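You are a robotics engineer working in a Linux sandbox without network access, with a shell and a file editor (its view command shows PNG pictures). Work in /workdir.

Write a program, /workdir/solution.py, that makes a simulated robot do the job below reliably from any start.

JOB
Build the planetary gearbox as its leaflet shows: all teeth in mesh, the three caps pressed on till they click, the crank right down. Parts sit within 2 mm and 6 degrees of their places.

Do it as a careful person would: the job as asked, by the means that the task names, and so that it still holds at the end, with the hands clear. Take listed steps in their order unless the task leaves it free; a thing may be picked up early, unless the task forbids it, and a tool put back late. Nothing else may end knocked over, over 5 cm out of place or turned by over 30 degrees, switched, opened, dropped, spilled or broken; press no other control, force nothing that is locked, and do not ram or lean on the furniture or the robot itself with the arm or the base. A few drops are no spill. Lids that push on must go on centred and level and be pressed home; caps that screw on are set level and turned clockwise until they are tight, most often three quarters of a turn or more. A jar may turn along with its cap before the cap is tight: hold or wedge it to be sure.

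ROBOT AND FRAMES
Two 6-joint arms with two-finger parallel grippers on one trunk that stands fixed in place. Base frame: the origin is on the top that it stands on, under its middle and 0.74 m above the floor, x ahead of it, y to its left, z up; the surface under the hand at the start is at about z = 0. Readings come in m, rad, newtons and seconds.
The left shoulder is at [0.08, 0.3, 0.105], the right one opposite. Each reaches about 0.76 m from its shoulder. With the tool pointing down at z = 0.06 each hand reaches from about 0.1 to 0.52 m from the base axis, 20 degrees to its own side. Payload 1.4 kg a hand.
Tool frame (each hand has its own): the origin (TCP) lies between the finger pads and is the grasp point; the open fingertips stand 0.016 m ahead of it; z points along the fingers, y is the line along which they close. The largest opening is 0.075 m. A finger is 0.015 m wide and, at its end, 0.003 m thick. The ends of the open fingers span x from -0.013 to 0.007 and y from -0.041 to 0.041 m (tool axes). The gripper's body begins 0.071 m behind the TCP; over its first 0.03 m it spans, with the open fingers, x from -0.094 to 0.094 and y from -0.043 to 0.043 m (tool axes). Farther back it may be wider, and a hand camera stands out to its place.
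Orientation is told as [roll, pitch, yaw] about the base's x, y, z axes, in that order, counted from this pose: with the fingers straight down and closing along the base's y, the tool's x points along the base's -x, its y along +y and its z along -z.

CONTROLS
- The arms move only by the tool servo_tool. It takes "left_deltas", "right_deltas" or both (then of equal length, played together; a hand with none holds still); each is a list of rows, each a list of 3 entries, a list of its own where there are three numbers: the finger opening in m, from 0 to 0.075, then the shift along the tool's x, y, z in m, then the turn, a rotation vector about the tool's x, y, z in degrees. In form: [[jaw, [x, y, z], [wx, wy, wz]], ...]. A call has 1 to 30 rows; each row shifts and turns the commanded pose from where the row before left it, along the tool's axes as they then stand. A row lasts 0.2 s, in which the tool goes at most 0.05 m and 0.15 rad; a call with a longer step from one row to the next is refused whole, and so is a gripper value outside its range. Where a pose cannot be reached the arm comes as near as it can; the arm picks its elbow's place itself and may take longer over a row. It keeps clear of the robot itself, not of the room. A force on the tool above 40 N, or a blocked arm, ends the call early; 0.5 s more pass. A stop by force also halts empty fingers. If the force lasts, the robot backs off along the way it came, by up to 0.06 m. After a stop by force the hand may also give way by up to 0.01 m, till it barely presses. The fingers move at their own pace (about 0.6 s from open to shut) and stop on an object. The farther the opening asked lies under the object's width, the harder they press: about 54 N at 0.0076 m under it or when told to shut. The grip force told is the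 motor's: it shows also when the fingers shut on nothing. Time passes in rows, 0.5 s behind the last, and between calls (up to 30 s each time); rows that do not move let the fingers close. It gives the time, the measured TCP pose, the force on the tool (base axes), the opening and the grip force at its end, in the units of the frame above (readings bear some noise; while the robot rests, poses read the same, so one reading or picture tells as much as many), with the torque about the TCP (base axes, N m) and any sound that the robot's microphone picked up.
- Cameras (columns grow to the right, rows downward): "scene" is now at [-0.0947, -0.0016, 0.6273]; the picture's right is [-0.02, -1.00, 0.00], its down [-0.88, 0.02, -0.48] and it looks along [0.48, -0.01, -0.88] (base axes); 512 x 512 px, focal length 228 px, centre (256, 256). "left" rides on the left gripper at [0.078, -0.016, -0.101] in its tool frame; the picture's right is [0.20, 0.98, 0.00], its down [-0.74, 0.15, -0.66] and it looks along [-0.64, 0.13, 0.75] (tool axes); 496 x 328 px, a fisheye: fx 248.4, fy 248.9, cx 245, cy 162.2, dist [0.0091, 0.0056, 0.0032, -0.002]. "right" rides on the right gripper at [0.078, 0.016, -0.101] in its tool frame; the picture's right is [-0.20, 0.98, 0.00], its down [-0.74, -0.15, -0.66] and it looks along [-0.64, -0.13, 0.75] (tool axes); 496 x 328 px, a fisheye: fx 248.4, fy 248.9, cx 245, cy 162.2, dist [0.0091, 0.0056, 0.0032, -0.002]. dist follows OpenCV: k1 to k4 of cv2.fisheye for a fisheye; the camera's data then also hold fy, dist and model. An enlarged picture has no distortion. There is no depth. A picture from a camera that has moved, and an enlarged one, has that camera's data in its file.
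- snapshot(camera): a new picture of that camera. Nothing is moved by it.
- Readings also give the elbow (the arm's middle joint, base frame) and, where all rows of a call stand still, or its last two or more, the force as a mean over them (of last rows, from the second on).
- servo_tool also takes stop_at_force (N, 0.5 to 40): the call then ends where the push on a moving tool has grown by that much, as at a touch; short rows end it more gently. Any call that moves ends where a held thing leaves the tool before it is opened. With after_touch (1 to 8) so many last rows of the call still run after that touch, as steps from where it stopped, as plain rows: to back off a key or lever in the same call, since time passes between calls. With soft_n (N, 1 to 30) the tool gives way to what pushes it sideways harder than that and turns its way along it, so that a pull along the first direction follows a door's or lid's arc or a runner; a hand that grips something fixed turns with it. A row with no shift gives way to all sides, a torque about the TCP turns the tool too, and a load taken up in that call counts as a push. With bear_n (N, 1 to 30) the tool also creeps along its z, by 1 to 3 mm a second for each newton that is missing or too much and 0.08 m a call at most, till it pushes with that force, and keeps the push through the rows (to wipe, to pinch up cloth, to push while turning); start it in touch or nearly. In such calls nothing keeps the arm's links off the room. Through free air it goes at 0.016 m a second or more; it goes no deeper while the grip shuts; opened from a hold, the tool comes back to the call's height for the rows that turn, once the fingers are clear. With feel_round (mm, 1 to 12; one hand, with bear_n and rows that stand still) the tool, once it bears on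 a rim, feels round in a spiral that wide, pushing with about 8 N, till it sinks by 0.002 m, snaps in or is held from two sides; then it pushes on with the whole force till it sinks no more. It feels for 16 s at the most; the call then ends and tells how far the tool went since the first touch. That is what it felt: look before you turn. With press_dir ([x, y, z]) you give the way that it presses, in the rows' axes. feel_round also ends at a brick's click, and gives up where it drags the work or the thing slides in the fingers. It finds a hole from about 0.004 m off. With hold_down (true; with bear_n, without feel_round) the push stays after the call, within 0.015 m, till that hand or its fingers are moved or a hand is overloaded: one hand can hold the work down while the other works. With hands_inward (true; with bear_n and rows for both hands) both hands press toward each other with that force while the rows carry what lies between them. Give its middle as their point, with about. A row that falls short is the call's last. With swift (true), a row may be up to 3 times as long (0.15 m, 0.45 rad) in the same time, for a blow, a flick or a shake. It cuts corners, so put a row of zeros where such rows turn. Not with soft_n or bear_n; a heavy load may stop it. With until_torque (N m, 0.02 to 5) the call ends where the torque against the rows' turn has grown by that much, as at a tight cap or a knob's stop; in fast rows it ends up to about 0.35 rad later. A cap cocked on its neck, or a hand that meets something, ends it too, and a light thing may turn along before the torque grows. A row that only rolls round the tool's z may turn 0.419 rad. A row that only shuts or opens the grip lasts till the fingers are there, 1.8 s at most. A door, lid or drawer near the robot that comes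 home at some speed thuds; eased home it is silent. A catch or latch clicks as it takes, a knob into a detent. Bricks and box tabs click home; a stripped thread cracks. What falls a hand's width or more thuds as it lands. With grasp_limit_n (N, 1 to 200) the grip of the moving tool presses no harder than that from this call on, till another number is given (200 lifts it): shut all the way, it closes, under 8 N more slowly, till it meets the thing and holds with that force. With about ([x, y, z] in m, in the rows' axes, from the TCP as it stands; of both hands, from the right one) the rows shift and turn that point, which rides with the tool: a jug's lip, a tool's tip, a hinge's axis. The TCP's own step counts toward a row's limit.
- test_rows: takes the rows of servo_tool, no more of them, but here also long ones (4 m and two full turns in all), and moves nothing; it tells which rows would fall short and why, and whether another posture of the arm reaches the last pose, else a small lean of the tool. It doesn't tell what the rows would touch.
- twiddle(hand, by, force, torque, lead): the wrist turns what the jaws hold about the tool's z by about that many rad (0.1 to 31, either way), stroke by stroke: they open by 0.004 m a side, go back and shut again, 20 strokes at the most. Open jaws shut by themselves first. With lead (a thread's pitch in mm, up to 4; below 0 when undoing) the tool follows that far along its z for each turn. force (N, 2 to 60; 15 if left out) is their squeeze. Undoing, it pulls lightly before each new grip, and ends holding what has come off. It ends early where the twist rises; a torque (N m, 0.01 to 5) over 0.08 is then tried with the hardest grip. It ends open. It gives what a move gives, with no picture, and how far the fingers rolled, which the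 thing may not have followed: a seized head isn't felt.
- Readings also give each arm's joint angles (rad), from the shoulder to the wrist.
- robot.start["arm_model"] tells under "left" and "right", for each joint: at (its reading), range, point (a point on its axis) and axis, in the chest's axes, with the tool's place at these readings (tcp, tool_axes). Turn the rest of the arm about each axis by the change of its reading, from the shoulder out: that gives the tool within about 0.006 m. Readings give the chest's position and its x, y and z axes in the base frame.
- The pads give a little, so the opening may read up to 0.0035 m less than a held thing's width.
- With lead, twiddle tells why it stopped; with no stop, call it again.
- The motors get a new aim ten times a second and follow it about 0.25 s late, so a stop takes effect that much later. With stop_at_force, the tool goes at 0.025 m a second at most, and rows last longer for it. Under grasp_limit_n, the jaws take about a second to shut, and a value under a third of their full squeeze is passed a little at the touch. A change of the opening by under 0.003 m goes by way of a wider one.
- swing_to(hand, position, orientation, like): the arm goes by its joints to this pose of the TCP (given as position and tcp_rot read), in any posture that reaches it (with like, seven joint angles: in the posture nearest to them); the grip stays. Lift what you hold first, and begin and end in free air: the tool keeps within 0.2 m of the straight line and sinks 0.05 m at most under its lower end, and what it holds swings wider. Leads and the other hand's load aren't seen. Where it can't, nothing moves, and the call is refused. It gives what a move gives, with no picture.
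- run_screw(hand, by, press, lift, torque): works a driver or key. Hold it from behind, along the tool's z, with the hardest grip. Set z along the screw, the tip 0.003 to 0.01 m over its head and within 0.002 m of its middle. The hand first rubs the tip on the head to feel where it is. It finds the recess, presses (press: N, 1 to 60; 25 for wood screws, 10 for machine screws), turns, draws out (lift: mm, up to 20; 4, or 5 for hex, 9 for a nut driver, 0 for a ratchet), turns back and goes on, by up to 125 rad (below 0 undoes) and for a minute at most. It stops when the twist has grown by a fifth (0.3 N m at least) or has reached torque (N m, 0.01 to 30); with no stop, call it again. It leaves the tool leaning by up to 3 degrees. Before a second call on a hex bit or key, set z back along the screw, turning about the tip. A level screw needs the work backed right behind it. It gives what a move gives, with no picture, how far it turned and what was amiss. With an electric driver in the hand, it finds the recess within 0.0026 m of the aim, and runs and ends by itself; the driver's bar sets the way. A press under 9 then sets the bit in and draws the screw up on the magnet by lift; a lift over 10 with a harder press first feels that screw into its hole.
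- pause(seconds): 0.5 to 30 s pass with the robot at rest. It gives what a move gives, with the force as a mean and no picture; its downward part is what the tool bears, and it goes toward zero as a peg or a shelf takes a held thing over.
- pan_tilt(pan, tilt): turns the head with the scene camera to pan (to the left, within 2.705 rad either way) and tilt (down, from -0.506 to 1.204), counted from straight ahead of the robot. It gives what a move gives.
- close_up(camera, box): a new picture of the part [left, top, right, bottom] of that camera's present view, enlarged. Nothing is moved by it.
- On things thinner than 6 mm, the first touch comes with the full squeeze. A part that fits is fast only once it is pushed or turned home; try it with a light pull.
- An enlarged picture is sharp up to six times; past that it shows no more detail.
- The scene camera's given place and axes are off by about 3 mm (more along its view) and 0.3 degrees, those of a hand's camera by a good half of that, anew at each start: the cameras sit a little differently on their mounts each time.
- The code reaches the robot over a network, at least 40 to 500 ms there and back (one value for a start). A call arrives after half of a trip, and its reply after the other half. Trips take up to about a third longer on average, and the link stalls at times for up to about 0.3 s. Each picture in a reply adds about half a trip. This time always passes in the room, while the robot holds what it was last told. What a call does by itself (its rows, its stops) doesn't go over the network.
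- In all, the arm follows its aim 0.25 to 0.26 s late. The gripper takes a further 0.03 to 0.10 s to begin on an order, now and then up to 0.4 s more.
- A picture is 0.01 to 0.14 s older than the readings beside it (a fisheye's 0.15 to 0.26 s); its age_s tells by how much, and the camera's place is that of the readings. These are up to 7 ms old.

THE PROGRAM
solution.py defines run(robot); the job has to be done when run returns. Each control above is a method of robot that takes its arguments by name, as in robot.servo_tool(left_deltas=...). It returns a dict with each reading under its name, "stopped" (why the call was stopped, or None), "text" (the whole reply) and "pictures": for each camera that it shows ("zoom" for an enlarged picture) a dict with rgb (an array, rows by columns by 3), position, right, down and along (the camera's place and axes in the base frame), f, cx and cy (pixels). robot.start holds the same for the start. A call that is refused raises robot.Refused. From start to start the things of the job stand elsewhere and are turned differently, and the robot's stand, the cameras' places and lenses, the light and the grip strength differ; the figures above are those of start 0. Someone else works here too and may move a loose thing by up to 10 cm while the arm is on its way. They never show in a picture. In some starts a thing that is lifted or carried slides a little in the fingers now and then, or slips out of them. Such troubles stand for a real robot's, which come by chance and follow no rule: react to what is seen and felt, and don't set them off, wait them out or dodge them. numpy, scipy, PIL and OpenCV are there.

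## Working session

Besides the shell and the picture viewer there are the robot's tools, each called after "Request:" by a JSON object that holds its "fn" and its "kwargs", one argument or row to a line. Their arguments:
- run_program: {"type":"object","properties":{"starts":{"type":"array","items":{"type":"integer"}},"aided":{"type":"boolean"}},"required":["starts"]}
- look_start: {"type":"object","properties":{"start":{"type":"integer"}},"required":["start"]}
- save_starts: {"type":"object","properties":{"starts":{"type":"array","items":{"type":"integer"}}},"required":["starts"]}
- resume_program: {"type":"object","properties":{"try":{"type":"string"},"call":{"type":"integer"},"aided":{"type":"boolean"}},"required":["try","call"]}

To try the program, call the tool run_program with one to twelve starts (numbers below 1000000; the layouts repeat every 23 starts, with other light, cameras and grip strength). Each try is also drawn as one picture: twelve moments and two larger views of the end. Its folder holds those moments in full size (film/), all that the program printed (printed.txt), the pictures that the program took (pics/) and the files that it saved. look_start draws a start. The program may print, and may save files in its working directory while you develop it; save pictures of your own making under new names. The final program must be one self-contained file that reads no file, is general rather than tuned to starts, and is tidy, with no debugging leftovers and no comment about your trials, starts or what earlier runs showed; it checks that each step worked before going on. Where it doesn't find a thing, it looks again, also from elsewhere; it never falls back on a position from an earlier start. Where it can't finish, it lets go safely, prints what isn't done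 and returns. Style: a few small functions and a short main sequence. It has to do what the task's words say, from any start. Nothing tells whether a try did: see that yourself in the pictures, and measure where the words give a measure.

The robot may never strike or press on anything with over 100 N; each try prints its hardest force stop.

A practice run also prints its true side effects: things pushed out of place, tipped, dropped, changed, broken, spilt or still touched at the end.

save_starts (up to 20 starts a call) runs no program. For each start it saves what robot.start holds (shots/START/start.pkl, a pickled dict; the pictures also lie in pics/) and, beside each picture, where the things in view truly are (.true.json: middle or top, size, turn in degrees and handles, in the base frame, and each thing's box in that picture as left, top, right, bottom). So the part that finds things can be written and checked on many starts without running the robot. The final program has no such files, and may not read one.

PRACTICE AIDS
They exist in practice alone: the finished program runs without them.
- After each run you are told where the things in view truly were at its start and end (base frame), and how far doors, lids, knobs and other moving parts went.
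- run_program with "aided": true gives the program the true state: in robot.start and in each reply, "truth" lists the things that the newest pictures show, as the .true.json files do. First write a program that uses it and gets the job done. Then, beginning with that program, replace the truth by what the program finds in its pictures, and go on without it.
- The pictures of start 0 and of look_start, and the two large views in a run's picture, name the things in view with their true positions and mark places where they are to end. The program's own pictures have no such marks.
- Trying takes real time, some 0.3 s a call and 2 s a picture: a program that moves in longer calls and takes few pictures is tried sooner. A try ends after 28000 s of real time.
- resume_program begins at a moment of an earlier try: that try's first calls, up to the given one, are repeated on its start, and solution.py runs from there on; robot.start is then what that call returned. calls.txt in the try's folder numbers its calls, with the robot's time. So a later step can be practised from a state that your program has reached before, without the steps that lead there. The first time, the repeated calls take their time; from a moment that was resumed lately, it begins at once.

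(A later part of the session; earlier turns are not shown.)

```bash
cd /workdir && cat src/50_kinematics.py src/55_arm.py
```

```text
# ---------------------------------------------------------------- arm kinematics

UPPER_ARM, FOREARM, FOREARM_BEND, WRIST = 0.264, 0.25224, 0.2402, 0.074
SHOULDER_OUT, SHOULDER_UP = 0.02, 0.105
FINGERS_DOWN = ry(np.pi)
WRIST_TO_TOOL = FINGERS_DOWN @ frame((0.044, 0, 0.166))
LOWEST = np.array([-2.55, -1.5, 0.42, -1.51, -1.5, -2.03])
HIGHEST = np.array([2.55, 2.03, 3.02, 1.51, 1.5, 2.03])


def forward(foot, q):
    """Tool pose for the joint angles heading, shoulder, elbow, wrist pitch, wrist roll and spin."""
    fore, pitch = q[1] + q[2] - FOREARM_BEND, q[1] + q[2] + q[3] - np.pi
    out = SHOULDER_OUT + UPPER_ARM * np.sin(q[1]) + FOREARM * np.sin(fore) - WRIST * np.sin(pitch)
    up = SHOULDER_UP + UPPER_ARM * np.cos(q[1]) + FOREARM * np.cos(fore) - WRIST * np.cos(pitch)
    return frame(foot) @ rz(q[0]) @ frame((out, 0, up)) @ ry(pitch) @ rx(q[4]) @ rz(q[5]) @ WRIST_TO_TOOL


def backward(foot, T):
    """Joint angles for a tool pose; beyond reach the arm comes out straight."""
    W = T @ inv(WRIST_TO_TOOL)
    x, y, z = W[:3, 3] - foot
    heading = np.arctan2(y, x)
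    R = rz(-heading) @ W
    pitch, roll, spin = np.arctan2(R[0, 2], R[2, 2]), -np.arcsin(R[1, 2]), np.arctan2(R[1, 0], R[1, 1])
    out, up = np.hypot(x, y) - SHOULDER_OUT + WRIST * np.sin(pitch), z - SHOULDER_UP + WRIST * np.cos(pitch)
    bend = np.arccos(np.clip((out**2 + up**2 - UPPER_ARM**2 - FOREARM**2) / (2 * UPPER_ARM * FOREARM), -1, 1))
    shoulder = np.arctan2(out, up) - np.arctan2(FOREARM * np.sin(bend), UPPER_ARM + FOREARM * np.cos(bend))
    elbow = bend + FOREARM_BEND
    return np.array([heading, shoulder, elbow, pitch + np.pi - shoulder - elbow, roll, spin])


def jacobian(foot, q, point):
    """How a point that rides on the tool shifts and turns with each joint."""
    T = forward(foot, q)
    return np.array([between(frame(point), forward(foot, q + d) @ inv(T) @ frame(point)) for d in 1e-5 * np.eye(6)]).T / 1e-5
# ---------------------------------------------------------------- moving an arm

OPEN, TRAVEL_HEIGHT = 0.075, 0.105
SLIDING_LAG = np.array([4, 10, 8, 4.5, 6, 6]) * 1e-3
STICKING_LAG = np.array([7, 14, 13, 8, 9, 9]) * 1e-3
STIFFNESS = np.array([80, 80, 80, 10, 10, 10])
# What the robot keeps apart: boxes (middle, half sizes) round the right hand's fingertips, camera, slide and wrist,
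# and balls (middle, radius) round its shoulders, their plates and the mast.
HAND_BOXES = MM * np.array([(-1, 0, 9, 5, 15, 0), (92, 19, -101, 0, 0, 22), (-39, 0, -57, 43, 58, 12),
                            (-86, 0, -147, 14, 46, 29)])
BODY_BALLS = MM * np.vstack([*[(59, y, 104, 70) for y in (300, -300)],
                             *[(60, y + d, 36, 47) for y in (300, -300) for d in np.linspace(-73, 73, 7)],
                             (-3, 0, 24, 58), np.linspace((0, 0, 64, 40), (-29, 0, 167, 25), 6),
                             np.linspace((-29, 0, 167, 25), (-155, 0, 422, 83), 8)])


def clearance(tool, width, opening, points):
    """How far the fingers, moving between two openings, and the gripper's body stay from the points."""
    x, y, z = apply(inv(tool), points).T / MM
    front, back, inner, outer = (np.interp(z, FINGER[:, 0], FINGER[:, k]) for k in (1, 2, 3, 4))
    fingers = [x - front, 0.74 * (back - x), width / 2 / MM + inner - abs(y), abs(y) - opening / 2 / MM - outer,
               6 * (z - 15.7)]
    body = [abs(x) - 94, abs(y) - 55, z + 71]
    return np.max(fingers, 0).min(initial=99) * MM, np.max(body, 0).min(initial=99) * MM


def overhead(tool, way=UP):
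    return frame(way * max(0, TRAVEL_HEIGHT - tool[2, 3]) / way[2]) @ tool


def eased(*counts):
    """Shares of a way that begins and ends slowly, in more steps than any of the counts."""
    return np.sin(np.linspace(0, TAU / 4, int(max(1, *counts)) + 2)[1:])**2


class Arm:
    """One arm with its hand camera. It learns the offsets of its joints' readings and of their aims."""

    def __init__(self, robot, side):
        self.robot, self.side, self.sign = robot, side, 1 if side == "left" else -1
        self.foot, self.offset, self.bias = np.array([0.06, 0.3 * self.sign, 0]), np.zeros(6), np.zeros(6)
        self.clicked = self.cornered = False
        self.note(robot.start)
        self.aim, self.swaying, self.jaw, self.lens = self.q, False, OPEN, robot.start["pictures"][side]
        self.mount, self.cast = inv(self.tool) @ camera_pose(self.lens), colour_cast(self.lens["rgb"], SHADED_WOOD)
        J = self.motion(self.tool[:3, 3]) / np.repeat([6 * MM, 0.05], 3)[:, None]
        self.first_doubt = self.doubt = inv(J.T @ J + np.eye(6) / 0.05**2)

    @property
    def tool(self):
        return forward(self.foot, self.q + self.offset)

    def note(self, reply):
        angles = np.delete(reply[self.side + "_joint angles"], 2) - (0, 0, 0, 0, TAU / 4, 0)
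        self.q = angles * (-self.sign, 1, 1, 1, self.sign, self.sign)
        self.gap, self.reply = reply[self.side + "_finger_gap"], reply
        self.clicked |= any(sound in str(reply.get("heard")) for sound in ("snap", "click"))

    def motion(self, point):
        return jacobian(self.foot, self.q + self.offset, point)

    def solve(self, tool):
        return backward(self.foot, tool) - self.offset

    def joints(self, tool, pivot=None):
        """Joint readings for a tool pose, with the fingers leaning outward about a pivot if the reach asks for it."""
        axis, about = unit(np.cross(tool[:3, 3] - self.foot, UP)), frame(tool[:3, 3] if pivot is None else pivot)
        for lean in np.arange(0, 45) * DEG:
            q = self.solve(about @ turn(lean * axis) @ inv(about) @ tool)
            if q[2] > LOWEST[2] and q[3] < HIGHEST[3]:
                break
        return q.clip(LOWEST, HIGHEST)

    def lookout(self, tool):
        """The pose at travel height from which the fingers point at another."""
        way = tool[:3, 2] if norm(tool[:3, 3] - self.foot) > 0.28 else UP
        return forward(self.foot, self.joints(overhead(tool, way), tool[:3, 3]) + self.offset)

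    def rows(self, path):
        poses = [forward(self.foot, q) for q in path]
        steps = [twist(inv(A) @ B) for A, B in zip(poses, poses[1:])]
        return [[float(self.jaw), s[:3].tolist(), (s[3:] / DEG).tolist()] for s in steps]

    def room(self, q, opening):
        """How far hand and forearm stay from the robot's own body at some joint readings."""
        tool, middles, radii = forward(self.foot, q), BODY_BALLS[:, :3], BODY_BALLS[:, 3]
        gaps = abs(apply(inv(tool), middles)[:, None] * (1, -self.sign, 1) - HAND_BOXES[:, :3]) - HAND_BOXES[:, 3:]
        gaps[:, 0, 1] -= opening / 2
        forearm = self.foot + apply(rz(q[0]), (min(0.3, norm(tool[:3, 3] - self.foot)), 0, 0.28))
        return (np.minimum(norm(gaps.clip(0), axis=2).min(1), norm(middles - forearm, axis=1) - 0.03) - radii).min()

    def play(self, aims):
        """Sends the joints through a series of aims."""
        rows = []
        for a, b in zip([self.aim, *aims], aims):
            longest = max(max(norm(shift) / 0.045, norm(spin) / 8) for _, shift, spin in self.rows(np.linspace(a, b, 5)))
            rows += self.rows(np.linspace(a, b, int(4 * longest) + 2))
        self.aim, self.swaying = aims[-1], True
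        for k in range(0, len(rows), 30):
            self.note(self.robot.servo_tool(**{self.side + "_deltas": rows[k:k + 30]}))
            self.cornered = "out of reach" in self.reply["text"]
            if self.reply["stopped"] or self.cornered:
                self.aim, self.bias = self.q, np.zeros(6)
                raise Trouble(f"the {self.side} arm stopped: {self.reply['stopped'] or 'out of reach'}")

    def follow(self, path, free=True):
        """Goes through a series of joint angles, each joint's aim leading by what its friction holds back."""
        start, path = self.q, np.array(path)
        way = ((path - np.vstack([[start] * 3, path])[:-3]) / 2e-3).clip(-1, 1)
        lag = (way[-1] * (self.aim - self.bias - start)).clip(SLIDING_LAG, STICKING_LAG)
        self.play([*(path + self.bias + way * lag), path[-1] + self.bias + way[-1] * lag])
        if free:
            self.bias = self.bias + 0.2 * (self.aim - self.q - way[-1] * SLIDING_LAG - self.bias) * (abs(self.q - start) > 8e-3)

    def move(self, goal, pace=0.015, free=True):
        step = between(self.tool, goal)
        self.follow([self.joints(moved(self.tool, step * t)) for t in eased(norm(step[:3]) / pace, norm(step[3:]) / 0.1)], free)

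    def settle(self, goal, tolerance):
        """Moves to a pose and corrects until the readings are within the tolerance."""
        for _ in range(5):
            self.move(goal)
            if norm(between(self.tool, goal)[:3]) < tolerance:
                break

    def trim_wrist(self, change, tolerance):
        """Turns the wrist's joints by small angles, each with a run-up and again till it lands within its tolerance."""
        target, way = self.q + np.r_[0, 0, 0, change], np.r_[0, 0, 0, np.sign(change)]
        lead = way * SLIDING_LAG
        for _ in range(4):
            off = abs(target - self.q) > np.r_[1, 1, 1, tolerance]
            if not (off * way).any():
                break
            back = -way * (STICKING_LAG + 8e-3)
            self.play([target + self.bias + off * d for d in (back, back, 0, lead, lead)])
            lead = lead + 0.5 * off * (target - self.q)

    def dip(self, point, depth):
        """Lowers a point of the tool by the shoulder alone, so that friction keeps the other joints where they are."""
        change = -depth / self.motion(point)[2, 1] * np.eye(6)[1]
        self.follow([self.q + t * change for t in eased(depth / (2 * MM))], free=False)

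    def bear(self, point, force, wiggle=0.0):
        """Presses straight down at a point of the tool, rocking the wrist if asked, and eases off again."""
        rest, give = self.q + self.bias, -force * self.motion(point)[2] / STIFFNESS
        rocking = [wiggle * np.array([0, 0, 0, np.sin(a), np.cos(a), 2 * np.sin(0.7 * a)]) for a in range(18 if wiggle else 2)]
        self.play([rest + t * give for t in eased(force / 4)] + [rest + give + r for r in rocking])
        note("bear", np.zeros(6), self)
        self.play([self.q + self.bias + (1 - t) * (self.aim - self.bias - self.q) for t in eased(force / 8)])

    def get_clear(self):
        """Leaves a place too near the robot's body by a single stride, since short steps from there are not made."""
        strides = [frame(apply(rz(k * TAU / 8), (0.02, 0, 0.025))) @ self.tool for k in range(8)]
        self.aim, self.cornered = max(map(self.joints, strides), key=lambda q: self.room(q, self.jaw)), False
        self.note(self.robot.servo_tool(**{self.side + "_deltas": self.rows([self.q, self.aim])}))
        if self.reply["stopped"] or "out of reach" in self.reply["text"]:
            self.aim = self.q

    def rise(self):
        if self.cornered:
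            self.get_clear()
        if self.tool[2, 3] < TRAVEL_HEIGHT - 0.01:
            self.move(overhead(self.tool))

    def polar(self, tool):
        """Bearing, distance and height of a pose from the foot, with the hand's lean and spin."""
        x, y, z = tool[:3, 3] - self.foot
        hand = rz(-np.arctan2(y, x)) @ tool @ FINGERS_DOWN
        return np.r_[np.arctan2(y, x), np.hypot(x, y), z, twist(hand @ rz(-yaw(hand)))[3:], yaw(hand)]

    def route(self, stations):
        """Joint angles along a way through some polar poses."""
        paces = (0.1, 0.03, 0.03, 0.1, 0.1, 0.1, 0.1)
        way = [a + t * (b - a) for a, b in zip(stations, stations[1:]) for t in eased(*abs(b - a) / paces)]
        return [self.joints(frame(self.foot) @ rz(w[0]) @ frame((w[1], 0, w[2])) @ turn(w[3:6]) @ rz(w[6]) @ FINGERS_DOWN)
                for w in way]

    def sweep(self, goal, obstacles):
        """Swings round the foot to a pose, by the first of several ways that is clear; long swings are made drawn in."""
        ends = first, last = self.polar(self.tool), self.polar(goal)
        drawn_in = [[np.r_[w[0], reach - 0.2 * min(0, w[4]), w[2:]] for w in ends] for reach in (0.2, 0.25, 0.3)]
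        unchanged = [[np.r_[heading, w[1:]] for w in ends] for heading in (first[0], last[0], 0)]
        options = []
        for stations in [[]] * int(abs(last[0] - first[0]) < 0.7) + drawn_in + unchanged:
            path = self.route([first, *stations, last])
            room = np.array([(self.room(q, self.jaw), *clearance(forward(self.foot, q + self.offset), 0, self.jaw, obstacles))
                             for q in path])
            options.append((np.square((room[[0, -1]].min(0, initial=0.02) - room).clip(0)).sum(), path))
            if options[-1][0] == 0:
                break
        self.follow(min(options, key=lambda option: option[0])[1])

    def set_jaw(self, opening):
        self.jaw = np.clip(opening, 0, OPEN)
        self.play([self.q + self.bias] * 3)

    def picture(self, points, margin):
        """An enlarged picture of the points from the hand camera."""
        seen = apply(inv(self.tool @ self.mount), points)
        angle = np.arctan2(norm(seen[:, :2], axis=1), seen[:, 2])[:, None]
        uv = self.lens["f"] * angle * unit(seen[:, :2]) + (self.lens["cx"], self.lens["cy"])
        limit = np.array(self.lens["rgb"].shape[1::-1])
        low, high = uv.min(0).clip(0, limit), uv.max(0).clip(0, limit)
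        half = np.clip(max(high - low) / 2 + self.lens["f"] * margin / norm(seen.mean(0)), 38, 125)
        middle = ((low + high) / 2).clip(half, limit - half)
        if self.swaying:
            self.note(self.robot.pause(seconds=0.5))
            self.swaying = False
        return self.robot.close_up(camera=self.side, box=np.r_[middle - half, middle + half].tolist())["pictures"]["zoom"]

    def look(self, points, margin):
        return View(self.picture(points, margin), self.tool @ self.mount, self.cast)

    def fingers(self):
        return finger_mesh(self.gap), self.tool

    def find_own_fingers(self):
        """Corrects the camera's place on the hand by where it sees the fingers."""
        mesh, tool = self.fingers()
        view = self.look(apply(tool, mesh.vertices[mesh.vertices[:, 2] > -0.02]), 12 * MM)
        found = fit(mesh, slide(mesh, tool, view, (), 8 * MM), [view], (), (14, 8, 5, 3, 2), np.repeat([3e-3, 3e-4], 3))
        if found.score > 0.4:
            self.mount = inv(found.pose) @ view.pose
        return found.score > 0.4

    def level_by(self, part):
        """Learns joint offsets from a part just seen that is known to lie flat; gives the correction of all just seen."""
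        before = self.tool
        miss = np.r_[part.floor - part.pose[2, 3], np.cross(part.pose[:3, 2], UP)[:2]]
        noise = np.diag(np.square([8 * MM if part.floor else MM, *[0.35 * MM / part.kind.radius] * 2]))
        H, doubt = self.motion(part.pose[:3, 3])[2:5], self.doubt + 0.03 * self.first_doubt
        trust = inv(H @ doubt @ H.T + noise)
        if miss @ trust @ miss < 50:
            gain = doubt @ H.T @ trust
            self.offset, doubt = self.offset + gain @ miss, 0.97 * (doubt - gain @ H @ doubt)
        self.doubt = doubt
        return self.tool @ inv(before)
```

```bash
cd /workdir && cat src/60_bench.py src/65_steps.py src/70_plan.py
```

```text
# ---------------------------------------------------------------- what is known of the bench

PARKING = [{"left": (0.9, 0.4, 1.25), "right": (-2.3, 0.4, 1.25)},
           {"left": (2.2, 0.4, 1.25), "right": (-1.2, -0.5, 2.0)},
           {"left": (1.2, -0.5, 2.0), "right": (0.3, 0.1, 1.45)}]
CLOSE_FIT = NEAR_REACHES, np.repeat([0.005, 0.025], 3)
WIDE_FIT = FAR_REACHES, np.repeat([0.02, 0.1], 3)
SPIN_FIT = (8, 5, 3, 2), (0.002, 0.002, 0.002, 0.01, 0.01, 0.2)


class Bench:
    """The arms, the base with the parts fitted so far, the loose parts, and what else is in the way."""

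    def __init__(self, robot):
        self.robot, self.arms = robot, [Arm(robot, "left"), Arm(robot, "right")]
        self.base, self.fitted, self.loose, self.pegs, self.tried, self.sought = None, [], [], [], [], []
        self.clutter, self.vacant, self.hold, self.setbacks = np.zeros((0, 3)), None, None, 0

    def assembly(self):
        return [self.base, *self.fitted]

    def obstacles(self, but=None):
        parts = [part for part in self.assembly() + self.loose if part and part is not but]
        return np.vstack([self.clutter, *[part.points for part in parts]])

    def travel(self, arm, goal):
        points = self.obstacles()
        arm.rise()
        arm.sweep(goal, points[points[:, 2] > 0.065])

    def park(self, arm, variant=0):
        q = np.r_[PARKING[variant][arm.side], 1.45, 0, 0]
        if abs(q - arm.q).max() > 0.15:
            self.travel(arm, forward(arm.foot, q + arm.offset))

    def approach(self, arm, tool):
        """Brings one arm above a pose, with the other out of its way."""
        self.park(self.arms[arm is self.arms[0]])
        self.travel(arm, arm.lookout(tool))

    def panorama(self):
        """The table as the scene camera sees it, put together from enlarged tiles."""
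        whole = self.robot.start["pictures"]["scene"]
        view, size = View(whole, camera_pose(whole)), len(whole["rgb"])
        uv = view.project(frame(), np.mgrid[-0.04:0.56:0.02, -0.72:0.48:0.02, 0:1].reshape(3, -1).T)
        rgb = np.zeros((4 * size, 4 * size, 3), np.uint8)
        for i, j in np.unique(uv[view.covers(uv)] * 4 // size, axis=0).astype(int) * size:
            tile = self.robot.close_up(camera="scene", box=[int(v) // 4 for v in (i, j, i + size, j + size)])["pictures"]["zoom"]
            rgb[j:j + size, i:i + size] = tile["rgb"]
            whole = dict(tile, rgb=rgb, cx=tile["cx"] + i, cy=tile["cy"] + j)
        return View(whole, camera_pose(whole), colour_cast(rgb))

    def survey(self, wanted):
        """Parks the arms, in one way after another, till the scene camera shows the base and the next part."""
        for k in range(len(PARKING)):
            for arm in sorted(self.arms, key=lambda arm: arm.tool[2, 3]):
                self.park(arm, (self.setbacks // 3 + k) % len(PARKING))
            if self.hold and self.hold.is_lost():
                self.hold = None
            with suppress(Trouble):
                self.read(Plan(self.panorama()), wanted[bool(self.hold):])
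                if self.hold or self.nearest(wanted[0]):
                    return
        raise Trouble(f"the base and a {wanted[0].name} are not both to be seen")

    def find_base(self, plan):
        """Finds the base in the scene: by its colour while it is bare, later near where it was."""
        found = [f.pose for f in find(BASE, plan) if f.score > 0.82 or not self.base]
        if found:
            self.base = self.base or Part(BASE, found[0], 0.0)
            self.put_base(found[0])
        elif self.base:
            self.follow_base(self.arms[0], plan.view, 0.11)
        else:
            raise Trouble("the base is not to be seen")

    def read(self, plan, wanted):
        untouched = not self.base
        self.find_base(plan)
        base, self.loose = self.base.pose, []
        self.put_base(frame((*base[:2, 3], 0)) @ rz(yaw(base)))
        for kind in dict.fromkeys(wanted):
            parts = [Part(kind, raised(f.pose, -base[2, 3])) for f in find(kind, plan, floor=kind.peg) if f.score > 0.65]
            for part in parts if untouched else ():
                lay_flat(part, plan.view)
            self.loose += sorted((part for part in parts if self.is_new(part, plan.view)), key=self.visits)[:wanted.count(kind)]
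        self.pegs += [part.middle for part in self.loose if part.floor]
        self.map_clutter(plan)

    def visits(self, part):
        """How often a hand has set out for this spot in the present step."""
        return sum(norm((part.middle - spot)[:2]) < 0.02 for spot in self.sought)

    def nearest(self, kind):
        """The loose part of a kind that is nearest to the base, if any is known."""
        parts = [part for part in self.loose if part.kind is kind]
        return min(parts, key=lambda part: self.visits(part) // 2 + norm(part.middle - self.base.middle), default=None)

    def is_new(self, part, view, but=None):
        """Whether a part that a view shows is not just a known one of the same colour."""
        twins = [o for o in self.fitted + self.loose if o.kind.colour == part.kind.colour and o.kind is not RING and o is not but]
        ray = unit(part.middle - view.pose[:3, 3])
        return norm(part.middle - self.base.middle) < 0.56 and all(norm(np.cross(ray, part.middle - o.middle)) > 0.011 for o in twins)

    def map_clutter(self, plan):
        """Takes what is neither wood nor a known part for an obstacle; the leaflets rise from their edges."""
        other = np.uint8(plan.seen & ~plan.masks["wood"])
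        eye = plan.view.pose[:3, 3]
        for points in (part.points[::5] for part in self.assembly() + self.loose):
            for i, j in (shadow(points, eye) - TABLE_CORNER) / MM:
                cv2.circle(other, (int(j), int(i)), 10, 0, -1)
        other = cv2.morphologyEx(cv2.morphologyEx(other, cv2.MORPH_OPEN, np.ones((5, 5))), cv2.MORPH_CLOSE, np.ones((9, 9)))
        self.vacant = cv2.distanceTransform(np.uint8(plan.seen & (other == 0)), cv2.DIST_L2, 5) * MM
        _, labels, boxes, _ = cv2.connectedComponentsWithStats(other)
        leaflet = (boxes[:, 4] > 5000) & (boxes[:, 1] * MM + TABLE_CORNER[0] > 0.3)
        heights = np.where(leaflet[labels], 2.0 * np.cumsum(leaflet[labels], 0), 45 * other)[::4, ::4] * MM
        self.clutter = np.c_[np.argwhere(heights) * 4 * MM + TABLE_CORNER, heights[heights > 0].clip(0, 0.27)]

    def put_base(self, pose):
        change = pose @ inv(self.base.pose)
        for part in self.assembly():
            part.pose = change @ part.pose

    def screens(self, arm, part, also=()):
        """What may hide a part from a hand camera."""
        near = self.assembly() if norm(part.middle - self.base.middle) < 0.2 else []
        return [arm.fingers()] + [(other.kind.mesh, other.pose) for other in [*also, *near] if other is not part]

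    def track(self, arm, part, view, within, also=()):
        """Where a part is in a view, given that it is about where it was."""
        mesh, screens = part.kind.mesh, self.screens(arm, part, also)
        pivot, best = frame(part.middle, arm.tool[:3, :3]), Fit(part.pose, 0.0, 0.0)
        for k, turned in enumerate([frame()] * 3 + [R(a * DEG) for a in (8, -8, 20, -20) for R in (ry, rz, rx)]):
            guess = slide(mesh, pivot @ turned @ inv(pivot) @ part.pose, view, screens, within) if k else part.pose
            for spin in np.arange(0, 0.9 * part.kind.period, part.kind.pitch):
                pose, score, length = fit(mesh, guess @ rz(spin), [view], screens, *(WIDE_FIT if k > 1 else CLOSE_FIT))
                score -= 0.3 * tilt(inv(part.pose) @ pose) + 0.02 * (k > 1)
                best = max(best, Fit(pose, score, length), key=lambda f: f.score)
            if k > 1 and best.score > 0.62:
                break
        if best.score < 0.43:
            raise Trouble(f"the {part.kind.name} is not where it was")
        return best.pose

    def follow_base(self, arm, view, within, also=()):
        """Finds the base anew in a view, up to some distance from where it was."""
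        before = self.base.pose
        for distance in (within, within / 3):
            self.put_base(slide(BASE.mesh, before, view, self.screens(arm, self.base, also), distance, level=True))
            with suppress(Trouble):
                return self.put_base(self.track(arm, self.base, view, max(4 * MM, distance / 10), also))
            self.put_base(before)
        raise Trouble("the base is not where it was")

    def see_base(self, arm, within, also):
        self.follow_base(arm, arm.look(self.base.points, max(5 * MM, within / 2)), within, also)
        self.put_base(arm.level_by(self.base) @ self.base.pose)

    def see_fitted(self, arm, kind, also):
        """Measures how the fitted gears of a kind are turned now."""
        gears = [part for part in self.fitted if part.kind is kind]
        view = arm.look(np.vstack([gear.points for gear in gears]), 5 * MM)
        for gear in gears:
            screens, best = self.screens(arm, gear, also), Fit(gear.pose, 0.45, 0.0)
            for spin in kind.spins(10 * DEG):
                found = fit(kind.mesh, gear.pose @ rz(spin), [view], screens, *SPIN_FIT)
                if found.length > 100 and found.score > best.score + 0.04 * bool(spin):
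                    best = found
            gear.pose = best.pose


def lay_flat(part, view):
    """Sets a part that the scene camera saw about level exactly onto the table or its peg."""
    kind, eye = part.kind, view.pose[:3, 3]
    if tilt(part.pose) < 6 * DEG or kind is CAP:
        part.floor = kind.peg if part.pose[2, 3] > kind.peg / 2 else 0.0
        middle = eye + (part.middle - eye) * (part.floor + kind.middle[2] - eye[2]) / (part.middle[2] - eye[2])
        part.pose = frame(middle) @ rz(yaw(part.pose)) @ frame(-kind.middle)
# ---------------------------------------------------------------- the leaflet's steps

POSTS = [frame(apply(rz(TAU / 4 + k * TAU / 3), (33.75 * MM, 0, 0))) for k in range(3)]


def bearing_of(pose):
    return np.arctan2(pose[1, 3], pose[0, 3])


def past_post(pose):
    """How far a hexagon's nearest corner is turned past a post."""
    return wrap(yaw(pose) - TAU / 4, TAU / 6)


class Step:
    """One part to fit, at a height on the base (mm). Its gates are the heights above that at which it enters
    something, each with how well it has to be aimed; it is let go at a height, or pressed with some forces (N)."""

    def __init__(self, kind, height, gates, let_go=0.0, post=frame(), presses=()):
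        self.kind, self.seat, self.let_go, self.presses = kind, raised(post, height * MM), let_go * MM, presses
        self.gates, self.entry = np.array(gates) * MM, gates[0][0] * MM
        self.meets = {PLANET: RING, SUN: PLANET, CRANK: SUN}.get(kind)

    def places(self, bench):
        """All poses in which the part sits right: its teeth in the gaps of those already fitted, and the sun's
        hexagon and the crank pointing at a post, so that a cap keeps the crank from drooping."""
        def fitted(kind):
            return [inv(bench.base.pose) @ part.pose for part in bench.fitted if part.kind is kind]

        seat, count = self.seat, self.kind.repeats or 24
        if self.kind is PLANET:
            ring = fitted(RING)[0]
            outward = bearing_of(seat - ring)
            seat = seat @ rz(outward + (42 * (yaw(ring) - outward) + np.pi) / 15)
        elif self.kind is SUN:
            phases = [27 * bearing_of(planet) - 15 * yaw(planet) for planet in fitted(PLANET)]
            seat, count = seat @ rz(TAU / 4 + np.angle(np.exp(1j * np.array(phases)).sum()) / 12), 6
        elif self.kind is CRANK:
            sun = fitted(SUN)[0]
            seat, count = frame((*apply(sun, 0.05 * UP)[:2], 0)) @ seat @ rz(TAU / 4 + past_post(sun)), 3
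        return [bench.base.pose @ seat @ rz(k * TAU / count) for k in range(count)]

    def nearest_place(self, bench, pose):
        return min(self.places(bench), key=lambda place: abs(yaw(inv(place) @ pose)))

    def miss(self, bench, part):
        return twist(inv(self.nearest_place(bench, part.pose)) @ part.pose)


STEPS = [Step(BEARING, 8.7, [(3, 0.35)]),
         Step(RING, 16.2, [(5.9, 0.7)]),
         *[Step(PLANET, 16.4, [(28.6, 1.6), (14.2, 0.6)], 7.1, post) for post in POSTS],
         Step(SUN, 9.4, [(14.2, 0.5)]),
         Step(CARRIER, 31.4, [(32, 2), (20, 0.6)], 0.5),
         *[Step(CAP, 36.6, [(8.6, 0.5)], 0, post, (17, 22, 28, 34)) for post in POSTS],
         Step(CRANK, 51.5, [(12, 0.6)], presses=(8,))]
# ---------------------------------------------------------------- choosing an arm and a grasp

Grasp = namedtuple("Grasp", "pose width cost")
Move = namedtuple("Move", "cost arm grasp goal", defaults=[None] * 3)
SPREAD, RELEASE, CRAMPED = 12 * MM, 6 * MM, 100
JOINT_MARGIN = np.array([0.05, 0.05, 0.15, 0.03, 0.1, 0.15])
BODY_CORNERS = np.array([(x, y, -71) for x in (-94, 94) for y in (-45, 45)]) * MM


def grasps(part):
    """Tool poses, in a part's axes, that hold it with the hand coming from above."""
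    for (point, heading, depth, width) in part.kind.holds:
        upright = frame(point * MM) @ rz(heading)
        if abs((part.pose @ upright)[2, 1]) > 0.35:
            continue
        for lean in np.arange(-180, 180, 10 if tilt(part.pose) < 1 else 5) * DEG:
            tip = np.array([1 - 3 * np.sin(2 * lean), 0, 15.7 - depth + 2.5 * abs(np.sin(2 * lean))]) * MM
            pose = upright @ ry(lean) @ FINGERS_DOWN @ frame(-tip)
            if (part.pose @ pose)[2, 2] < -0.7:
                hidden = apply(inv(pose), part.kind.middle)[0] < -0.024
                yield Grasp(pose, width * MM, 100 * (np.sin(min(abs(lean), TAU / 4)) / depth)**2 + 2 * hidden)


def strain(arm, tool, width, opening, obstacles, span=(0, 0.012)):
    """How awkward it is to work between two heights over a tool pose; infinite if joints or obstacles forbid it."""
    low, high = (arm.solve(raised(tool, height)) for height in span)
    leeway = (np.array([low - LOWEST, high - LOWEST, HIGHEST - low, HIGHEST - high]) / JOINT_MARGIN).min()
    if leeway < -1:
        return np.inf
    room = min(arm.room(q, opening) for q in (low, high, arm.solve(overhead(tool))))
    fingers, body = clearance(tool, width, opening, obstacles)
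    body = min(body, apply(tool, BODY_CORNERS)[:, 2].min() - 3 * MM)
    if fingers < -5 * MM or body < 0 or room < 0:
        return np.inf
    beside = clearance(raised(tool, 2 * MM), width, opening, obstacles)[0]
    tight = np.array([3 - beside / (2.5 * MM), 2 - body / 0.015, 6 - room / (5 * MM)]).clip(0)
    return (CRAMPED * (leeway < 1 or fingers < 0 or body < 6 * MM) + tight @ tight + 4 * max(0, 0.9 - high[2])
            + (low[5] / 1.8)**4 + 2 * (1 - tool[2, 2]**2) + 20 * tool[2, 1]**2)


def nearby(points, pose):
    return points[norm(points[:, :2] - pose[:2, 3], axis=1) < 0.11 + points[:, 2].clip(0, 0.15)]


def ways_to_take(bench, part, obstacles):
    """Moves that take a part, the best first; those like one that failed rank lower."""
    points, moves = nearby(obstacles, part.pose), []
    for grasp in grasps(part):
        tool = part.pose @ grasp.pose
        shunned = 4 * sum(norm(T[:3, 3] - tool[:3, 3]) < 0.015 and norm(T - tool) < 0.5 for T in bench.tried)
        for arm in bench.arms:
            cost = grasp.cost + shunned + strain(arm, tool, grasp.width, grasp.width + SPREAD, points)
            if cost < CRAMPED:
                moves.append(Move(cost + 0.7 * min(1, 2 * norm(arm.tool - overhead(tool))), arm, grasp))
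    return sorted(moves, key=lambda move: move.cost)


def direct_move(bench, ways, step, obstacles, limit=CRAMPED):
    """The best of some ways to hold a part in which it can be put in its place, if there is one."""
    goals, best, known = step.places(bench), Move(limit), {}
    points, span = nearby(obstacles, goals[0]), (-0.035 * bool(step.presses), step.entry - step.let_go + 3 * MM)
    for cost, arm, grasp, _ in ways:
        for goal in goals if cost < best.cost else ():
            tool = raised(goal, step.let_go + MM) @ grasp.pose
            key = arm, tuple(np.round(tool[:3], 2).flat)
            if key not in known:
                known[key] = 1.5 * strain(arm, tool, grasp.width, grasp.width + RELEASE, points, span)
            if cost + known[key] < best.cost:
                best = Move(cost + known[key], arm, grasp, goal)
    return best if best.arm else None


def vacant_spots(bench, part, arm):
    """Free places on the table for a part, within reach of this arm and of the one nearest to the base."""
    free = bench.vacant[::20, ::20] - part.kind.radius
    cells, free = np.argwhere(free > 0.012) * 20 * MM + TABLE_CORNER, free[free > 0.012]
    room = KDTree(bench.obstacles(part)[:, :2]).query(cells)[0] - part.kind.radius
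    for peg in bench.pegs:
        room = np.minimum(room, norm(cells - peg[:2], axis=1) - 0.1 - part.kind.radius)
    fitter = min(bench.arms, key=lambda a: abs(norm(a.foot - bench.base.middle) - 0.3))
    cost = 0.2 * norm(cells - part.middle[:2], axis=1) + 2 * (0.04 - room).clip(0) + (0.1 - free).clip(0)
    cost += sum((abs(norm(cells - a.foot[:2], axis=1) - 0.3) - 0.08).clip(0) for a in (arm, fitter))
    return [cells[k] for k in np.argsort(cost) if room[k] > 0.01 and cells[k, 0] > 0.14][:16:2]


def ways_to_right(part, takes):
    """Ways to take a part, each with an attitude that the hand can lean it to and in which it falls upright."""
    ways = []
    for move in takes:
        poses = [ry(lean * DEG) @ FINGERS_DOWN @ inv(move.grasp.pose) for lean in range(-50, 51, 2)]
        amiss = abs(np.array([tilt(T) for T in poses]) - part.kind.rest_tilt) / DEG
        best = np.argmin(amiss + 0.6 * (abs(np.arange(-50, 51, 2)) / 40)**10)
        if amiss[best] < (10 if part.kind.rest_tilt else 30) or tilt(part.pose) > 135 * DEG:
            ways.append((move._replace(cost=move.cost + amiss[best]), poses[best]))
    return sorted(ways, key=lambda way: way[0].cost)


def laid_down(kind, move, attitude, where, obstacles):
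    """A move that ends with the part resting on the table in some attitude."""
    foot = np.r_[apply(attitude, kind.middle)[:2], apply(attitude, kind.mesh.vertices)[:, 2].min()]
    goal, width = where @ frame(-foot) @ attitude, move.grasp.width
    return move._replace(goal=goal, cost=move.cost + strain(move.arm, goal @ move.grasp.pose, width, width + SPREAD, obstacles))


def detour_move(bench, part, takes, step, limit=CRAMPED):
    """The best way to put a part down elsewhere, or more upright, so that it can be taken anew."""
    kind, points, moves = part.kind, bench.obstacles(part), []
    righting = ways_to_right(part, takes)
    ways = righting or [(move, part.pose) for move in takes]
    for arm in bench.arms:
        own = [way for way in ways if way[0].arm is arm][:4]
        for spot in vacant_spots(bench, part, arm) if own else ():
            near = nearby(points, frame((*spot, 0)))
            for where in (frame((*spot, 0)) @ rz(k * TAU / 12) for k in range(12)):
                moves.append(min((laid_down(kind, *way, where, near) for way in own), key=lambda move: move.cost))
    moves = sorted((move for move in moves if move.cost < limit), key=lambda move: move.cost)
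    if not moves:
        raise Trouble(f"no way to take the {kind.name}")

    def whole_cost(move):
        after = Part(kind, move.goal)
        anew = ways_to_take(bench, after, points)
        sequels = [direct_move(bench, anew[:8], step, points)] if righting else [m for m, _ in ways_to_right(after, anew)]
        return move.cost + min([CRAMPED] + [sequel.cost for sequel in sequels if sequel])

    return min((moves[k] for k in np.unique(np.geomspace(1, len(moves), 30).astype(int)) - 1), key=whole_cost)


def best_move(bench, part, step):
    points = bench.obstacles(part)
    takes = ways_to_take(bench, part, points)
    return direct_move(bench, takes, step, points) or detour_move(bench, part, takes, step)
```

```bash
cd /workdir && cat src/80_take.py src/85_place.py src/90_main.py; cat dev/log.py dev/resume.py dev/run1.py tools/show.py
```

```text
# ---------------------------------------------------------------- taking a part

def spot(bench, arm, part):
    """Finds a loose part under the hand."""
    for margin in (0.025, 0.12):
        plan = Plan(arm.look(part.points, margin))
        found = [Part(part.kind, f.pose) for f in find(part.kind, plan, bench.screens(arm, part), part.points[:, 2].min())]
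        found = [new for new in found if bench.is_new(new, plan.view, part)]
        if found:
            new = min(found, key=lambda new: norm(new.middle - part.middle))
            part.floor = part.floor if norm(new.middle - part.middle) < 0.03 else None
            part.pose = new.pose
            if part.floor is not None:
                part.pose = arm.level_by(part) @ part.pose
            return
    raise Trouble(f"the {part.kind.name} is gone")


def go_to(bench, part, step):
    """Brings the best arm above a part and gives the move, planned on what its hand camera sees."""
    arm = None
    bench.sought.append(part.middle)
    for _ in range(5):
        move = best_move(bench, part, step)
        way = between(move.arm.tool, move.arm.lookout(part.pose @ move.grasp.pose))
        if move.arm is arm and norm(way[:2]) < 0.04 and abs(way[5]) < 0.6:
            return move
        arm, move.arm.jaw = move.arm, OPEN
        bench.approach(arm, part.pose @ move.grasp.pose)
        spot(bench, arm, part)
    raise Trouble(f"no hand gets above the {part.kind.name}")


def take(bench, arm, part, grasp):
    """Steers the open fingers round a part and grips it."""
    arm.jaw, planned, target = grasp.width + SPREAD, part.pose, part.pose @ grasp.pose
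    bench.tried.append(target)
    above = part.points[:, 2].max() - target[2, 3] + 0.022
    for height, tolerance in ((above, 2.5 * MM), (0, max(0.9 * MM, 0.05 * part.kind.radius))):
        for _ in range(4):
            arm.settle(raised(target, height), 0.7 * tolerance)
            part.pose = bench.track(arm, part, arm.look(part.points, 8 * MM), 8 * MM)
            if tilt(inv(planned) @ part.pose) > 12 * DEG:
                raise Trouble(f"the {part.kind.name} has tipped")
            target = part.pose @ rz(yaw(inv(part.pose) @ planned)) @ grasp.pose
            note("reach", twist(inv(target) @ arm.tool), arm)
            if norm(between(arm.tool, raised(target, height))[:3]) < min(1.3 * tolerance, height + 1.3 * MM):
                break
    bench.loose.remove(part)
    bench.hold, part.floor, arm.clicked = Hold(bench, arm, part, grasp.width, inv(target) @ part.pose), None, False
    arm.set_jaw(grasp.width - 8 * MM)
    bench.hold.check()


class Hold:
    """A part in a hand."""

    def __init__(self, bench, arm, part, width, in_hand):
        self.bench, self.arm, self.part, self.width, self.in_hand, self.lifts = bench, arm, part, width, in_hand, 0

    def lift(self):
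        self.lifts += 1
        self.arm.move(raised(self.arm.tool, 0.014), 4 * MM, free=False)
        self.arm.rise()
        self.check()

    def is_lost(self):
        return self.arm.gap < self.width - 5.5 * MM

    def check(self):
        self.part.pose = self.arm.tool @ self.in_hand
        if self.is_lost():
            raise Trouble(f"the {self.part.kind.name} is not in the hand")

    @property
    def point(self):
        return (self.arm.tool @ self.in_hand)[:3, 3]

    def ways(self):
        return [Move(0, self.arm, Grasp(inv(self.in_hand), self.width, 0))]

    def tool_for(self, pose):
        return pose @ inv(self.in_hand)

    def miss(self, place):
        """Shift and turn of the part from a place on the base."""
        return twist(inv(self.bench.base.pose @ place) @ self.part.pose)

    def see_part(self):
        self.check()
        seen = self.bench.track(self.arm, self.part, self.arm.look(self.part.points, 10 * MM), 6 * MM)
        spin = yaw(inv(self.part.pose) @ seen)
        self.part.pose = seen @ rz(wrap(spin, self.part.kind.pitch) - spin)
        self.in_hand = inv(self.arm.tool) @ self.part.pose

    def see_both(self, within=6 * MM):
        """Measures the part in the hand and the base under it."""
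        self.see_part()
        self.bench.see_base(self.arm, within, [self.part])
        self.check()

    def let_go(self, opening):
        self.bench.hold = None
        self.bench.loose.append(self.part)
        self.arm.set_jaw(self.width + opening)
        self.arm.move(raised(self.arm.tool, 0.012), 5 * MM, free=False)
# ---------------------------------------------------------------- putting it in its place

ENTERED = 1.3 * MM


def put_down(hold, step):
    """Sets the held part on the table, to be taken anew."""
    arm, goal = hold.arm, detour_move(hold.bench, hold.part, hold.ways(), step, np.inf).goal
    hold.bench.approach(arm, hold.tool_for(goal))
    with suppress(Trouble):
        hold.see_part()
    arm.move(hold.tool_for(raised(goal, 8 * MM)))
    arm.move(hold.tool_for(raised(goal, -3 * MM)), 2 * MM, free=False)
    hold.check()
    hold.let_go(SPREAD)


def bring(hold, step, goal):
    """Carries the held part over the base; gives its place there, in step with the teeth as they now stand."""
    bench, arm = hold.bench, hold.arm
    place = inv(bench.base.pose) @ goal
    bench.approach(arm, hold.tool_for(goal))
    hold.see_both(0.05)
    if step.meets:
        bench.see_fitted(arm, step.meets, [hold.part])
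    place = inv(bench.base.pose) @ step.nearest_place(bench, bench.base.pose @ place)
    arm.move(hold.tool_for(raised(bench.base.pose @ place, step.entry + 0.01)))
    hold.see_both()
    return place


def take_aim(hold, gate, tolerance):
    """Hovers just above a gate, so that a dip of the shoulder leads into it."""
    bench, arm, kind = hold.bench, hold.arm, hold.part.kind
    for k in range(7):
        miss = hold.miss(gate)
        note("aim", miss, arm)
        if miss[2] < -ENTERED:
            return
        slant = norm(miss[3:5])
        if 0.6 * MM + slant * kind.radius < miss[2] < 7 * MM and norm(miss[:2]) < 3.5 * MM and slant < 1.5 * DEG:
            J, spin = arm.motion(hold.point), -miss[5] * (kind.repeats and abs(miss[5]) > 0.7 * DEG)
            way = (bench.base.pose @ gate)[:3, 3] - hold.point - spin * J[:3, 5]
            wrist = solve(J[:3, [1, 3, 4]], way)[1:]
            if norm(J[:2, 3:5] @ wrist) < tolerance * (1 + k / 6) and not spin:
                return
            arm.trim_wrist(np.r_[wrist, spin], np.r_[0.65 * tolerance / norm(J[:2, 3:5], axis=0), 5e-3])
        else:
            arm.settle(hold.tool_for(bench.base.pose @ raised(gate, 4 * MM)), 1.8 * MM)
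        hold.see_both()


def thread(hold, gate, tolerance):
    """Dips the held part through a gate; where it meets the rim it is rocked, then lifted and aimed a little aside."""
    def entered():
        hold.see_both()
        note("dip", hold.miss(gate), hold.arm)
        return hold.miss(gate)[2] < -ENTERED

    for k in range(7):
        take_aim(hold, gate @ frame(apply(rz(2.4 * k), (0.3 * MM * np.sqrt(max(0, k - 1)), 0, 0))), tolerance)
        hold.arm.dip(hold.point, hold.miss(gate)[2] + 4 * MM)
        if entered():
            return
        hold.arm.bear(hold.point, 5, 0.02)
        if entered():
            return
        hold.arm.dip(hold.point, -4 * MM)
        hold.see_both()
    raise Trouble(f"the {hold.part.kind.name} does not go in")


def lower(hold, place, forces):
    """Slides the held part down to a place, rocking it where it sticks."""
    for force in forces:
        miss = hold.miss(place)
        if miss[2] < MM and norm(miss[:2]) < 1.3 * MM:
            break
        if force and miss[2] > MM:
            hold.arm.bear(hold.point, force, 0.018)
        hold.arm.move(hold.tool_for(hold.bench.base.pose @ raised(place, -1.5 * MM)), 2 * MM, free=False)
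        hold.see_both()
        note("lower", hold.miss(place), hold.arm)


def seat(hold, step):
    """Lowers a part that has entered, presses it ever harder till it clicks if it needs that, and lets go."""
    place = inv(hold.bench.base.pose) @ step.nearest_place(hold.bench, hold.part.pose)
    if step.kind is CRANK:
        place = place @ rz(-past_post(place))
    try:
        lower(hold, raised(place, step.let_go), (0,) if step.kind is CAP else (0, 5, 8))
        for force in step.presses:
            if not hold.arm.clicked:
                hold.arm.bear(hold.point, force)
    finally:
        hold.let_go(RELEASE)


def inspect(bench, arm, part, step):
    """Whether a part that was let go sits in its place."""
    arm.jaw, on_base = OPEN, inv(bench.base.pose) @ raised(part.pose, -step.let_go)
    arm.move(raised(arm.tool, max(0.045, part.points[:, 2].max()) + 0.022 - arm.tool[2, 3]))
    bench.see_base(arm, 6 * MM, [part])
    part.pose = bench.base.pose @ on_base
    part.pose = bench.track(arm, part, arm.look(part.points, 14 * MM), 8 * MM)
    miss = step.miss(bench, part)
    note("sits", miss, arm)
    height, slant = 2.5 if arm.clicked else 1.6, 5.5 if part.kind in (SUN, CRANK) else 3.5
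    return norm(miss[:2]) < 1.8 * MM and miss[2] < height * MM and norm(miss[3:5]) < slant * DEG


def is_threaded(hold, step):
    """Whether a part that has to be pressed home is on its post already, so that it must not be pulled at."""
    if not step.presses or norm(step.miss(hold.bench, hold.part)[:2]) > 0.015:
        return False
    hold.see_both(0.015)
    miss = step.miss(hold.bench, hold.part)
    return norm(miss[:2]) < 2.5 * MM and miss[2] < step.entry - ENTERED


def deliver(hold, step):
    """Threads the held part into its place; where that cannot be done from this grip, it is put down instead."""
    hold.lift()
    if hold.lifts <= 2:
        hold.see_part()
        move = direct_move(hold.bench, hold.ways(), step, hold.bench.obstacles(), np.inf)
        if move:
            place = bring(hold, step, move.goal)
            for height, tolerance in step.gates:
                thread(hold, raised(place, height), tolerance)
            return True
    put_down(hold, step)
    return False
# ---------------------------------------------------------------- the job

ATTEMPTS = 12


def attempt(bench, step):
    """One go at a step; true if its part now sits in its place."""
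    if not bench.hold:
        part = bench.nearest(step.kind)
        move = go_to(bench, part, step)
        take(bench, move.arm, part, move.grasp)
    hold = bench.hold
    if not (is_threaded(hold, step) or deliver(hold, step)):
        return False
    seat(hold, step)
    if not inspect(bench, hold.arm, hold.part, step):
        return False
    bench.loose.remove(hold.part)
    bench.fitted.append(hold.part)
    return True


def accomplish(bench, steps):
    """Works at the first of the steps till its part sits. After any trouble the loose parts are sought anew."""
    bench.setbacks, bench.tried, bench.sought, troubled = 0, [], [], False
    for _ in range(ATTEMPTS):
        try:
            if troubled or not bench.nearest(steps[0].kind):
                bench.survey([step.kind for step in steps])
            troubled = False
            if attempt(bench, steps[0]):
                return True
        except (Trouble, bench.robot.Refused) as trouble:
            print(f"Fitting the {steps[0].kind.name}: {trouble}.")
            bench.setbacks, troubled = bench.setbacks + 1, True
    return False


def withdraw(bench, steps):
    """Puts down what is still held and takes the hands clear."""
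    if bench.hold and not bench.hold.is_lost():
        with suppress(Trouble, bench.robot.Refused):
            put_down(bench.hold, steps[0])
    for arm in bench.arms:
        with suppress(Trouble, bench.robot.Refused):
            bench.park(arm)


def run(robot):
    bench, steps = Bench(robot), list(STEPS)
    for arm in bench.arms:
        arm.find_own_fingers()
    while steps and accomplish(bench, steps):
        steps.pop(0)
    withdraw(bench, steps)
    print("Not fitted: " + ", ".join(step.kind.name for step in steps) if steps else "The gearbox is built.")
import pickle, time, traceback, sys, types
np.set_printoptions(precision=1, suppress=True, linewidth=200, floatmode='fixed')
DEV = dict(n=0, calls=0, step='', log=open('looks.pkl', 'wb'), txt=open('dev.txt', 'w'), moves=open('moves.pkl', 'wb'))
ALL = {k.name: k for k in (BASE, BEARING, RING, PLANET, SUN, CARRIER, CAP, CRANK)}
def say(*a):
    print(*a, file=DEV['txt'], flush=True)
def fmt(v): return ' '.join('%.1f' % x for x in v)
def note(tag, miss, arm):
    r = arm.reply
    say('  ', tag, '#%d' % DEV['n'], '[%s | %s]' % (fmt(miss[:3] * 1e3), fmt(miss[3:] / DEG)), 'F', fmt(r[arm.side + '_wrist_force']), 'g%.1f' % (arm.gap * 1e3), 's %.2f %.2f' % (DEV.get('spart', 0), DEV.get('sbase', 0)))
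def pack(views): return [(cv2.imencode('.png', v.rgb.astype(np.uint8))[1], v.f, v.centre, v.pose, v.cast) for v in views]
_track = Bench.track
def track(self, arm, part, view, within, also=(), **k):
    if len(view.rgb) > 600: return _track(self, arm, part, view, within, also)
    views = [view]
    DEV['n'] += 1; guess = part.pose; pose = None; DEV['score'] = 0
    try:
        pose = _track(self, arm, part, view, within, also, **k)
        return pose
    finally:
        DEV['sbase' if part.kind is BASE else 'spart'] = DEV['score']
        pickle.dump(dict(n=DEV['n'], step=DEV['step'], kind=part.kind.name, guess=guess, pose=pose, score=DEV['score'], gap=arm.gap, tool=arm.tool, q=arm.q, side=arm.side,
            views=pack(views), call=DEV['calls'], within=within,
            others=[(o.kind.name, o.pose) for o in [*also, *self.assembly()] if o is not part]), DEV['log']); DEV['log'].flush()
Bench.track = track
_find = find
def find(kind, plan, others=(), floor=0.0):
    r = _find(kind, plan, others, floor)
    if len(plan.view.rgb) < 600:
        DEV['n'] += 1
        say('   find #%d' % DEV['n'], kind.name, ['%s t%.0f s%.2f' % (fmt(f.pose[:3, 3] * 1e3), tilt(f.pose) / DEG, f.score) for f in r])
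        pickle.dump(dict(n=DEV['n'], step=DEV['step'], kind='find ' + kind.name, views=pack([plan.view]), floor=floor, found=[f.pose for f in r], call=DEV['calls']), DEV['log'])
    return r
_read = Bench.read
def read(self, plan, *a):
    _read(self, plan, *a)
    say('  survey call', DEV['calls'], ['%s %.0f %.0f t%.0f' % (p.kind.name[:4], *p.middle[:2] * 1e3, tilt(p.pose) / DEG) for p in [self.base] + self.loose])
Bench.read = read
_fit = fit
def fit(*a, **k):
    r = _fit(*a, **k); DEV['score'] = max(DEV.get('score', 0), r.score)
    return r
_note = Arm.note
def armnote(self, reply):
    _note(self, reply)
    pickle.dump((DEV['calls'], DEV['step'], self.side, getattr(self, 'aim', self.q), self.q, self.bias, {k: v for k, v in reply.items() if k not in ('pictures', 'truth', 'arm_model')}), DEV['moves']); DEV['moves'].flush()
    extra = {k: v for k, v in reply.items() if not k.startswith(('left', 'right', 'chest', 'head', 'text', 'time', 'truth', 'pictures', 'arm_model')) and v}
    if extra: say('   call %d t%.0f' % (DEV['calls'], reply['time']), extra)
Arm.note = armnote
_take = take
def take(bench, arm, part, grasp):
    say('  take', arm.side, fmt(part.pose[:3, 3] * 1e3), 'tilt %.0f lean %.0f' % (tilt(part.pose) / DEG, 180 - tilt(grasp.pose) / DEG), 'off', fmt(arm.offset / DEG), 'bias', fmt(arm.bias * 1e3))
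    return _take(bench, arm, part, grasp)
class Counting:
    def __init__(self, robot): self._r = robot
    def __getattr__(self, name):
        a = getattr(self._r, name)
        if name in ('start', 'Refused'): return a
        def call(**k):
            DEV['calls'] += 1
            return a(**k)
        return call
CLASSES = {c.__name__: c for c in (Bench, Arm, Part, Hold)}
class Saver(pickle.Pickler):
    def persistent_id(self, o):
        if isinstance(o, Kind): return 'k' + o.name
        if isinstance(o, Counting): return 'r'
        if isinstance(o, type) and o.__name__ in CLASSES: return 'c' + o.__name__
def load(path, robot):
    u = pickle.Unpickler(open(path, 'rb'))
    u.persistent_load = lambda s: robot if s == 'r' else (ALL if s[0] == 'k' else CLASSES)[s[1:]]
    return u.load()
_attempt = attempt
def attempt(bench, step, *a):
    DEV['step'] = STEPS.index(step)
    say(DEV['step'], step.kind.name, 'call', DEV['calls'], 't%.0f cpu%.0f' % (max(x.reply['time'] for x in bench.arms), time.process_time()))
    with open('ckpt_%d.pkl' % DEV['calls'], 'wb') as f: Saver(f).dump(bench)
    try:
        return _attempt(bench, step, *a)
    except Trouble as e:
        say('TROUBLE', e, '#%d call %d' % (DEV['n'], DEV['calls']), '<'.join(f.name for f in traceback.extract_tb(e.__traceback__)[:1:-1]))
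        raise
_survey = Bench.survey
def survey(self, wanted):
    try: return _survey(self, wanted)
    except Trouble as e:
        say('TROUBLE', e, '#0 call %d' % DEV['calls'], '<'.join(f.name for f in traceback.extract_tb(e.__traceback__)[:0:-1]))
        raise
Bench.survey = survey
RESUME = None
_run = run
_Bench = Bench
def Bench(robot):
    if not RESUME: return _Bench(robot)
    DEV['calls'] = RESUME[1]
    b = load('/workdir/runs/%s/ckpt_%d.pkl' % RESUME[:2], robot)
    for k, v in dict(setbacks=0, sought=[]).items(): b.__dict__.setdefault(k, v)
    for a in b.arms:
        a.__dict__.setdefault('cornered', False)
    Arm.find_own_fingers = lambda self: True
    return b
_accomplish = accomplish
def accomplish(bench, steps):
    k = len(STEPS) - len(steps)
    if k < len(bench.fitted): return True
    if RESUME and len(RESUME) > 2 and k > RESUME[2]: return False
    return _accomplish(bench, steps)
ATTEMPTS = 6
def run(robot):
    try: _run(Counting(robot))
    except Exception: say(traceback.format_exc()[-900:])
    say('END call', DEV['calls'], 'cpu%.0f' % time.process_time())
import sys;sys.path.insert(0,'/workdir/dev')
from common import *
# show.py cols scale run:n,n,... ...
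ims=[]
for a in sys.argv[3:]:
    run,ns=a.split(':');L=looks(run)
    for n in ns.split(','):
        raw=n.endswith('r');l=L[int(n.rstrip('r'))];V=views_of(l)
        if l['kind'].startswith('find'):items,S=[(KINDS[l['kind'][5:]].mesh,T) for T in l['found']],[]
        else:
            S=screens_of(l);items=[(KINDS[l['kind']].mesh,l['guess'] if l['pose'] is None else l['pose']),S[0]];S=S[1:]
        im=overlay(V[0],[] if raw else items,float(sys.argv[2]),S,0.7);cv2.putText(im,'%s #%s'%(run,n),(4,14),0,.45,(255,255,0));ims.append(im)
save('/workdir/tmp/a.png',ims,int(sys.argv[1]))
```

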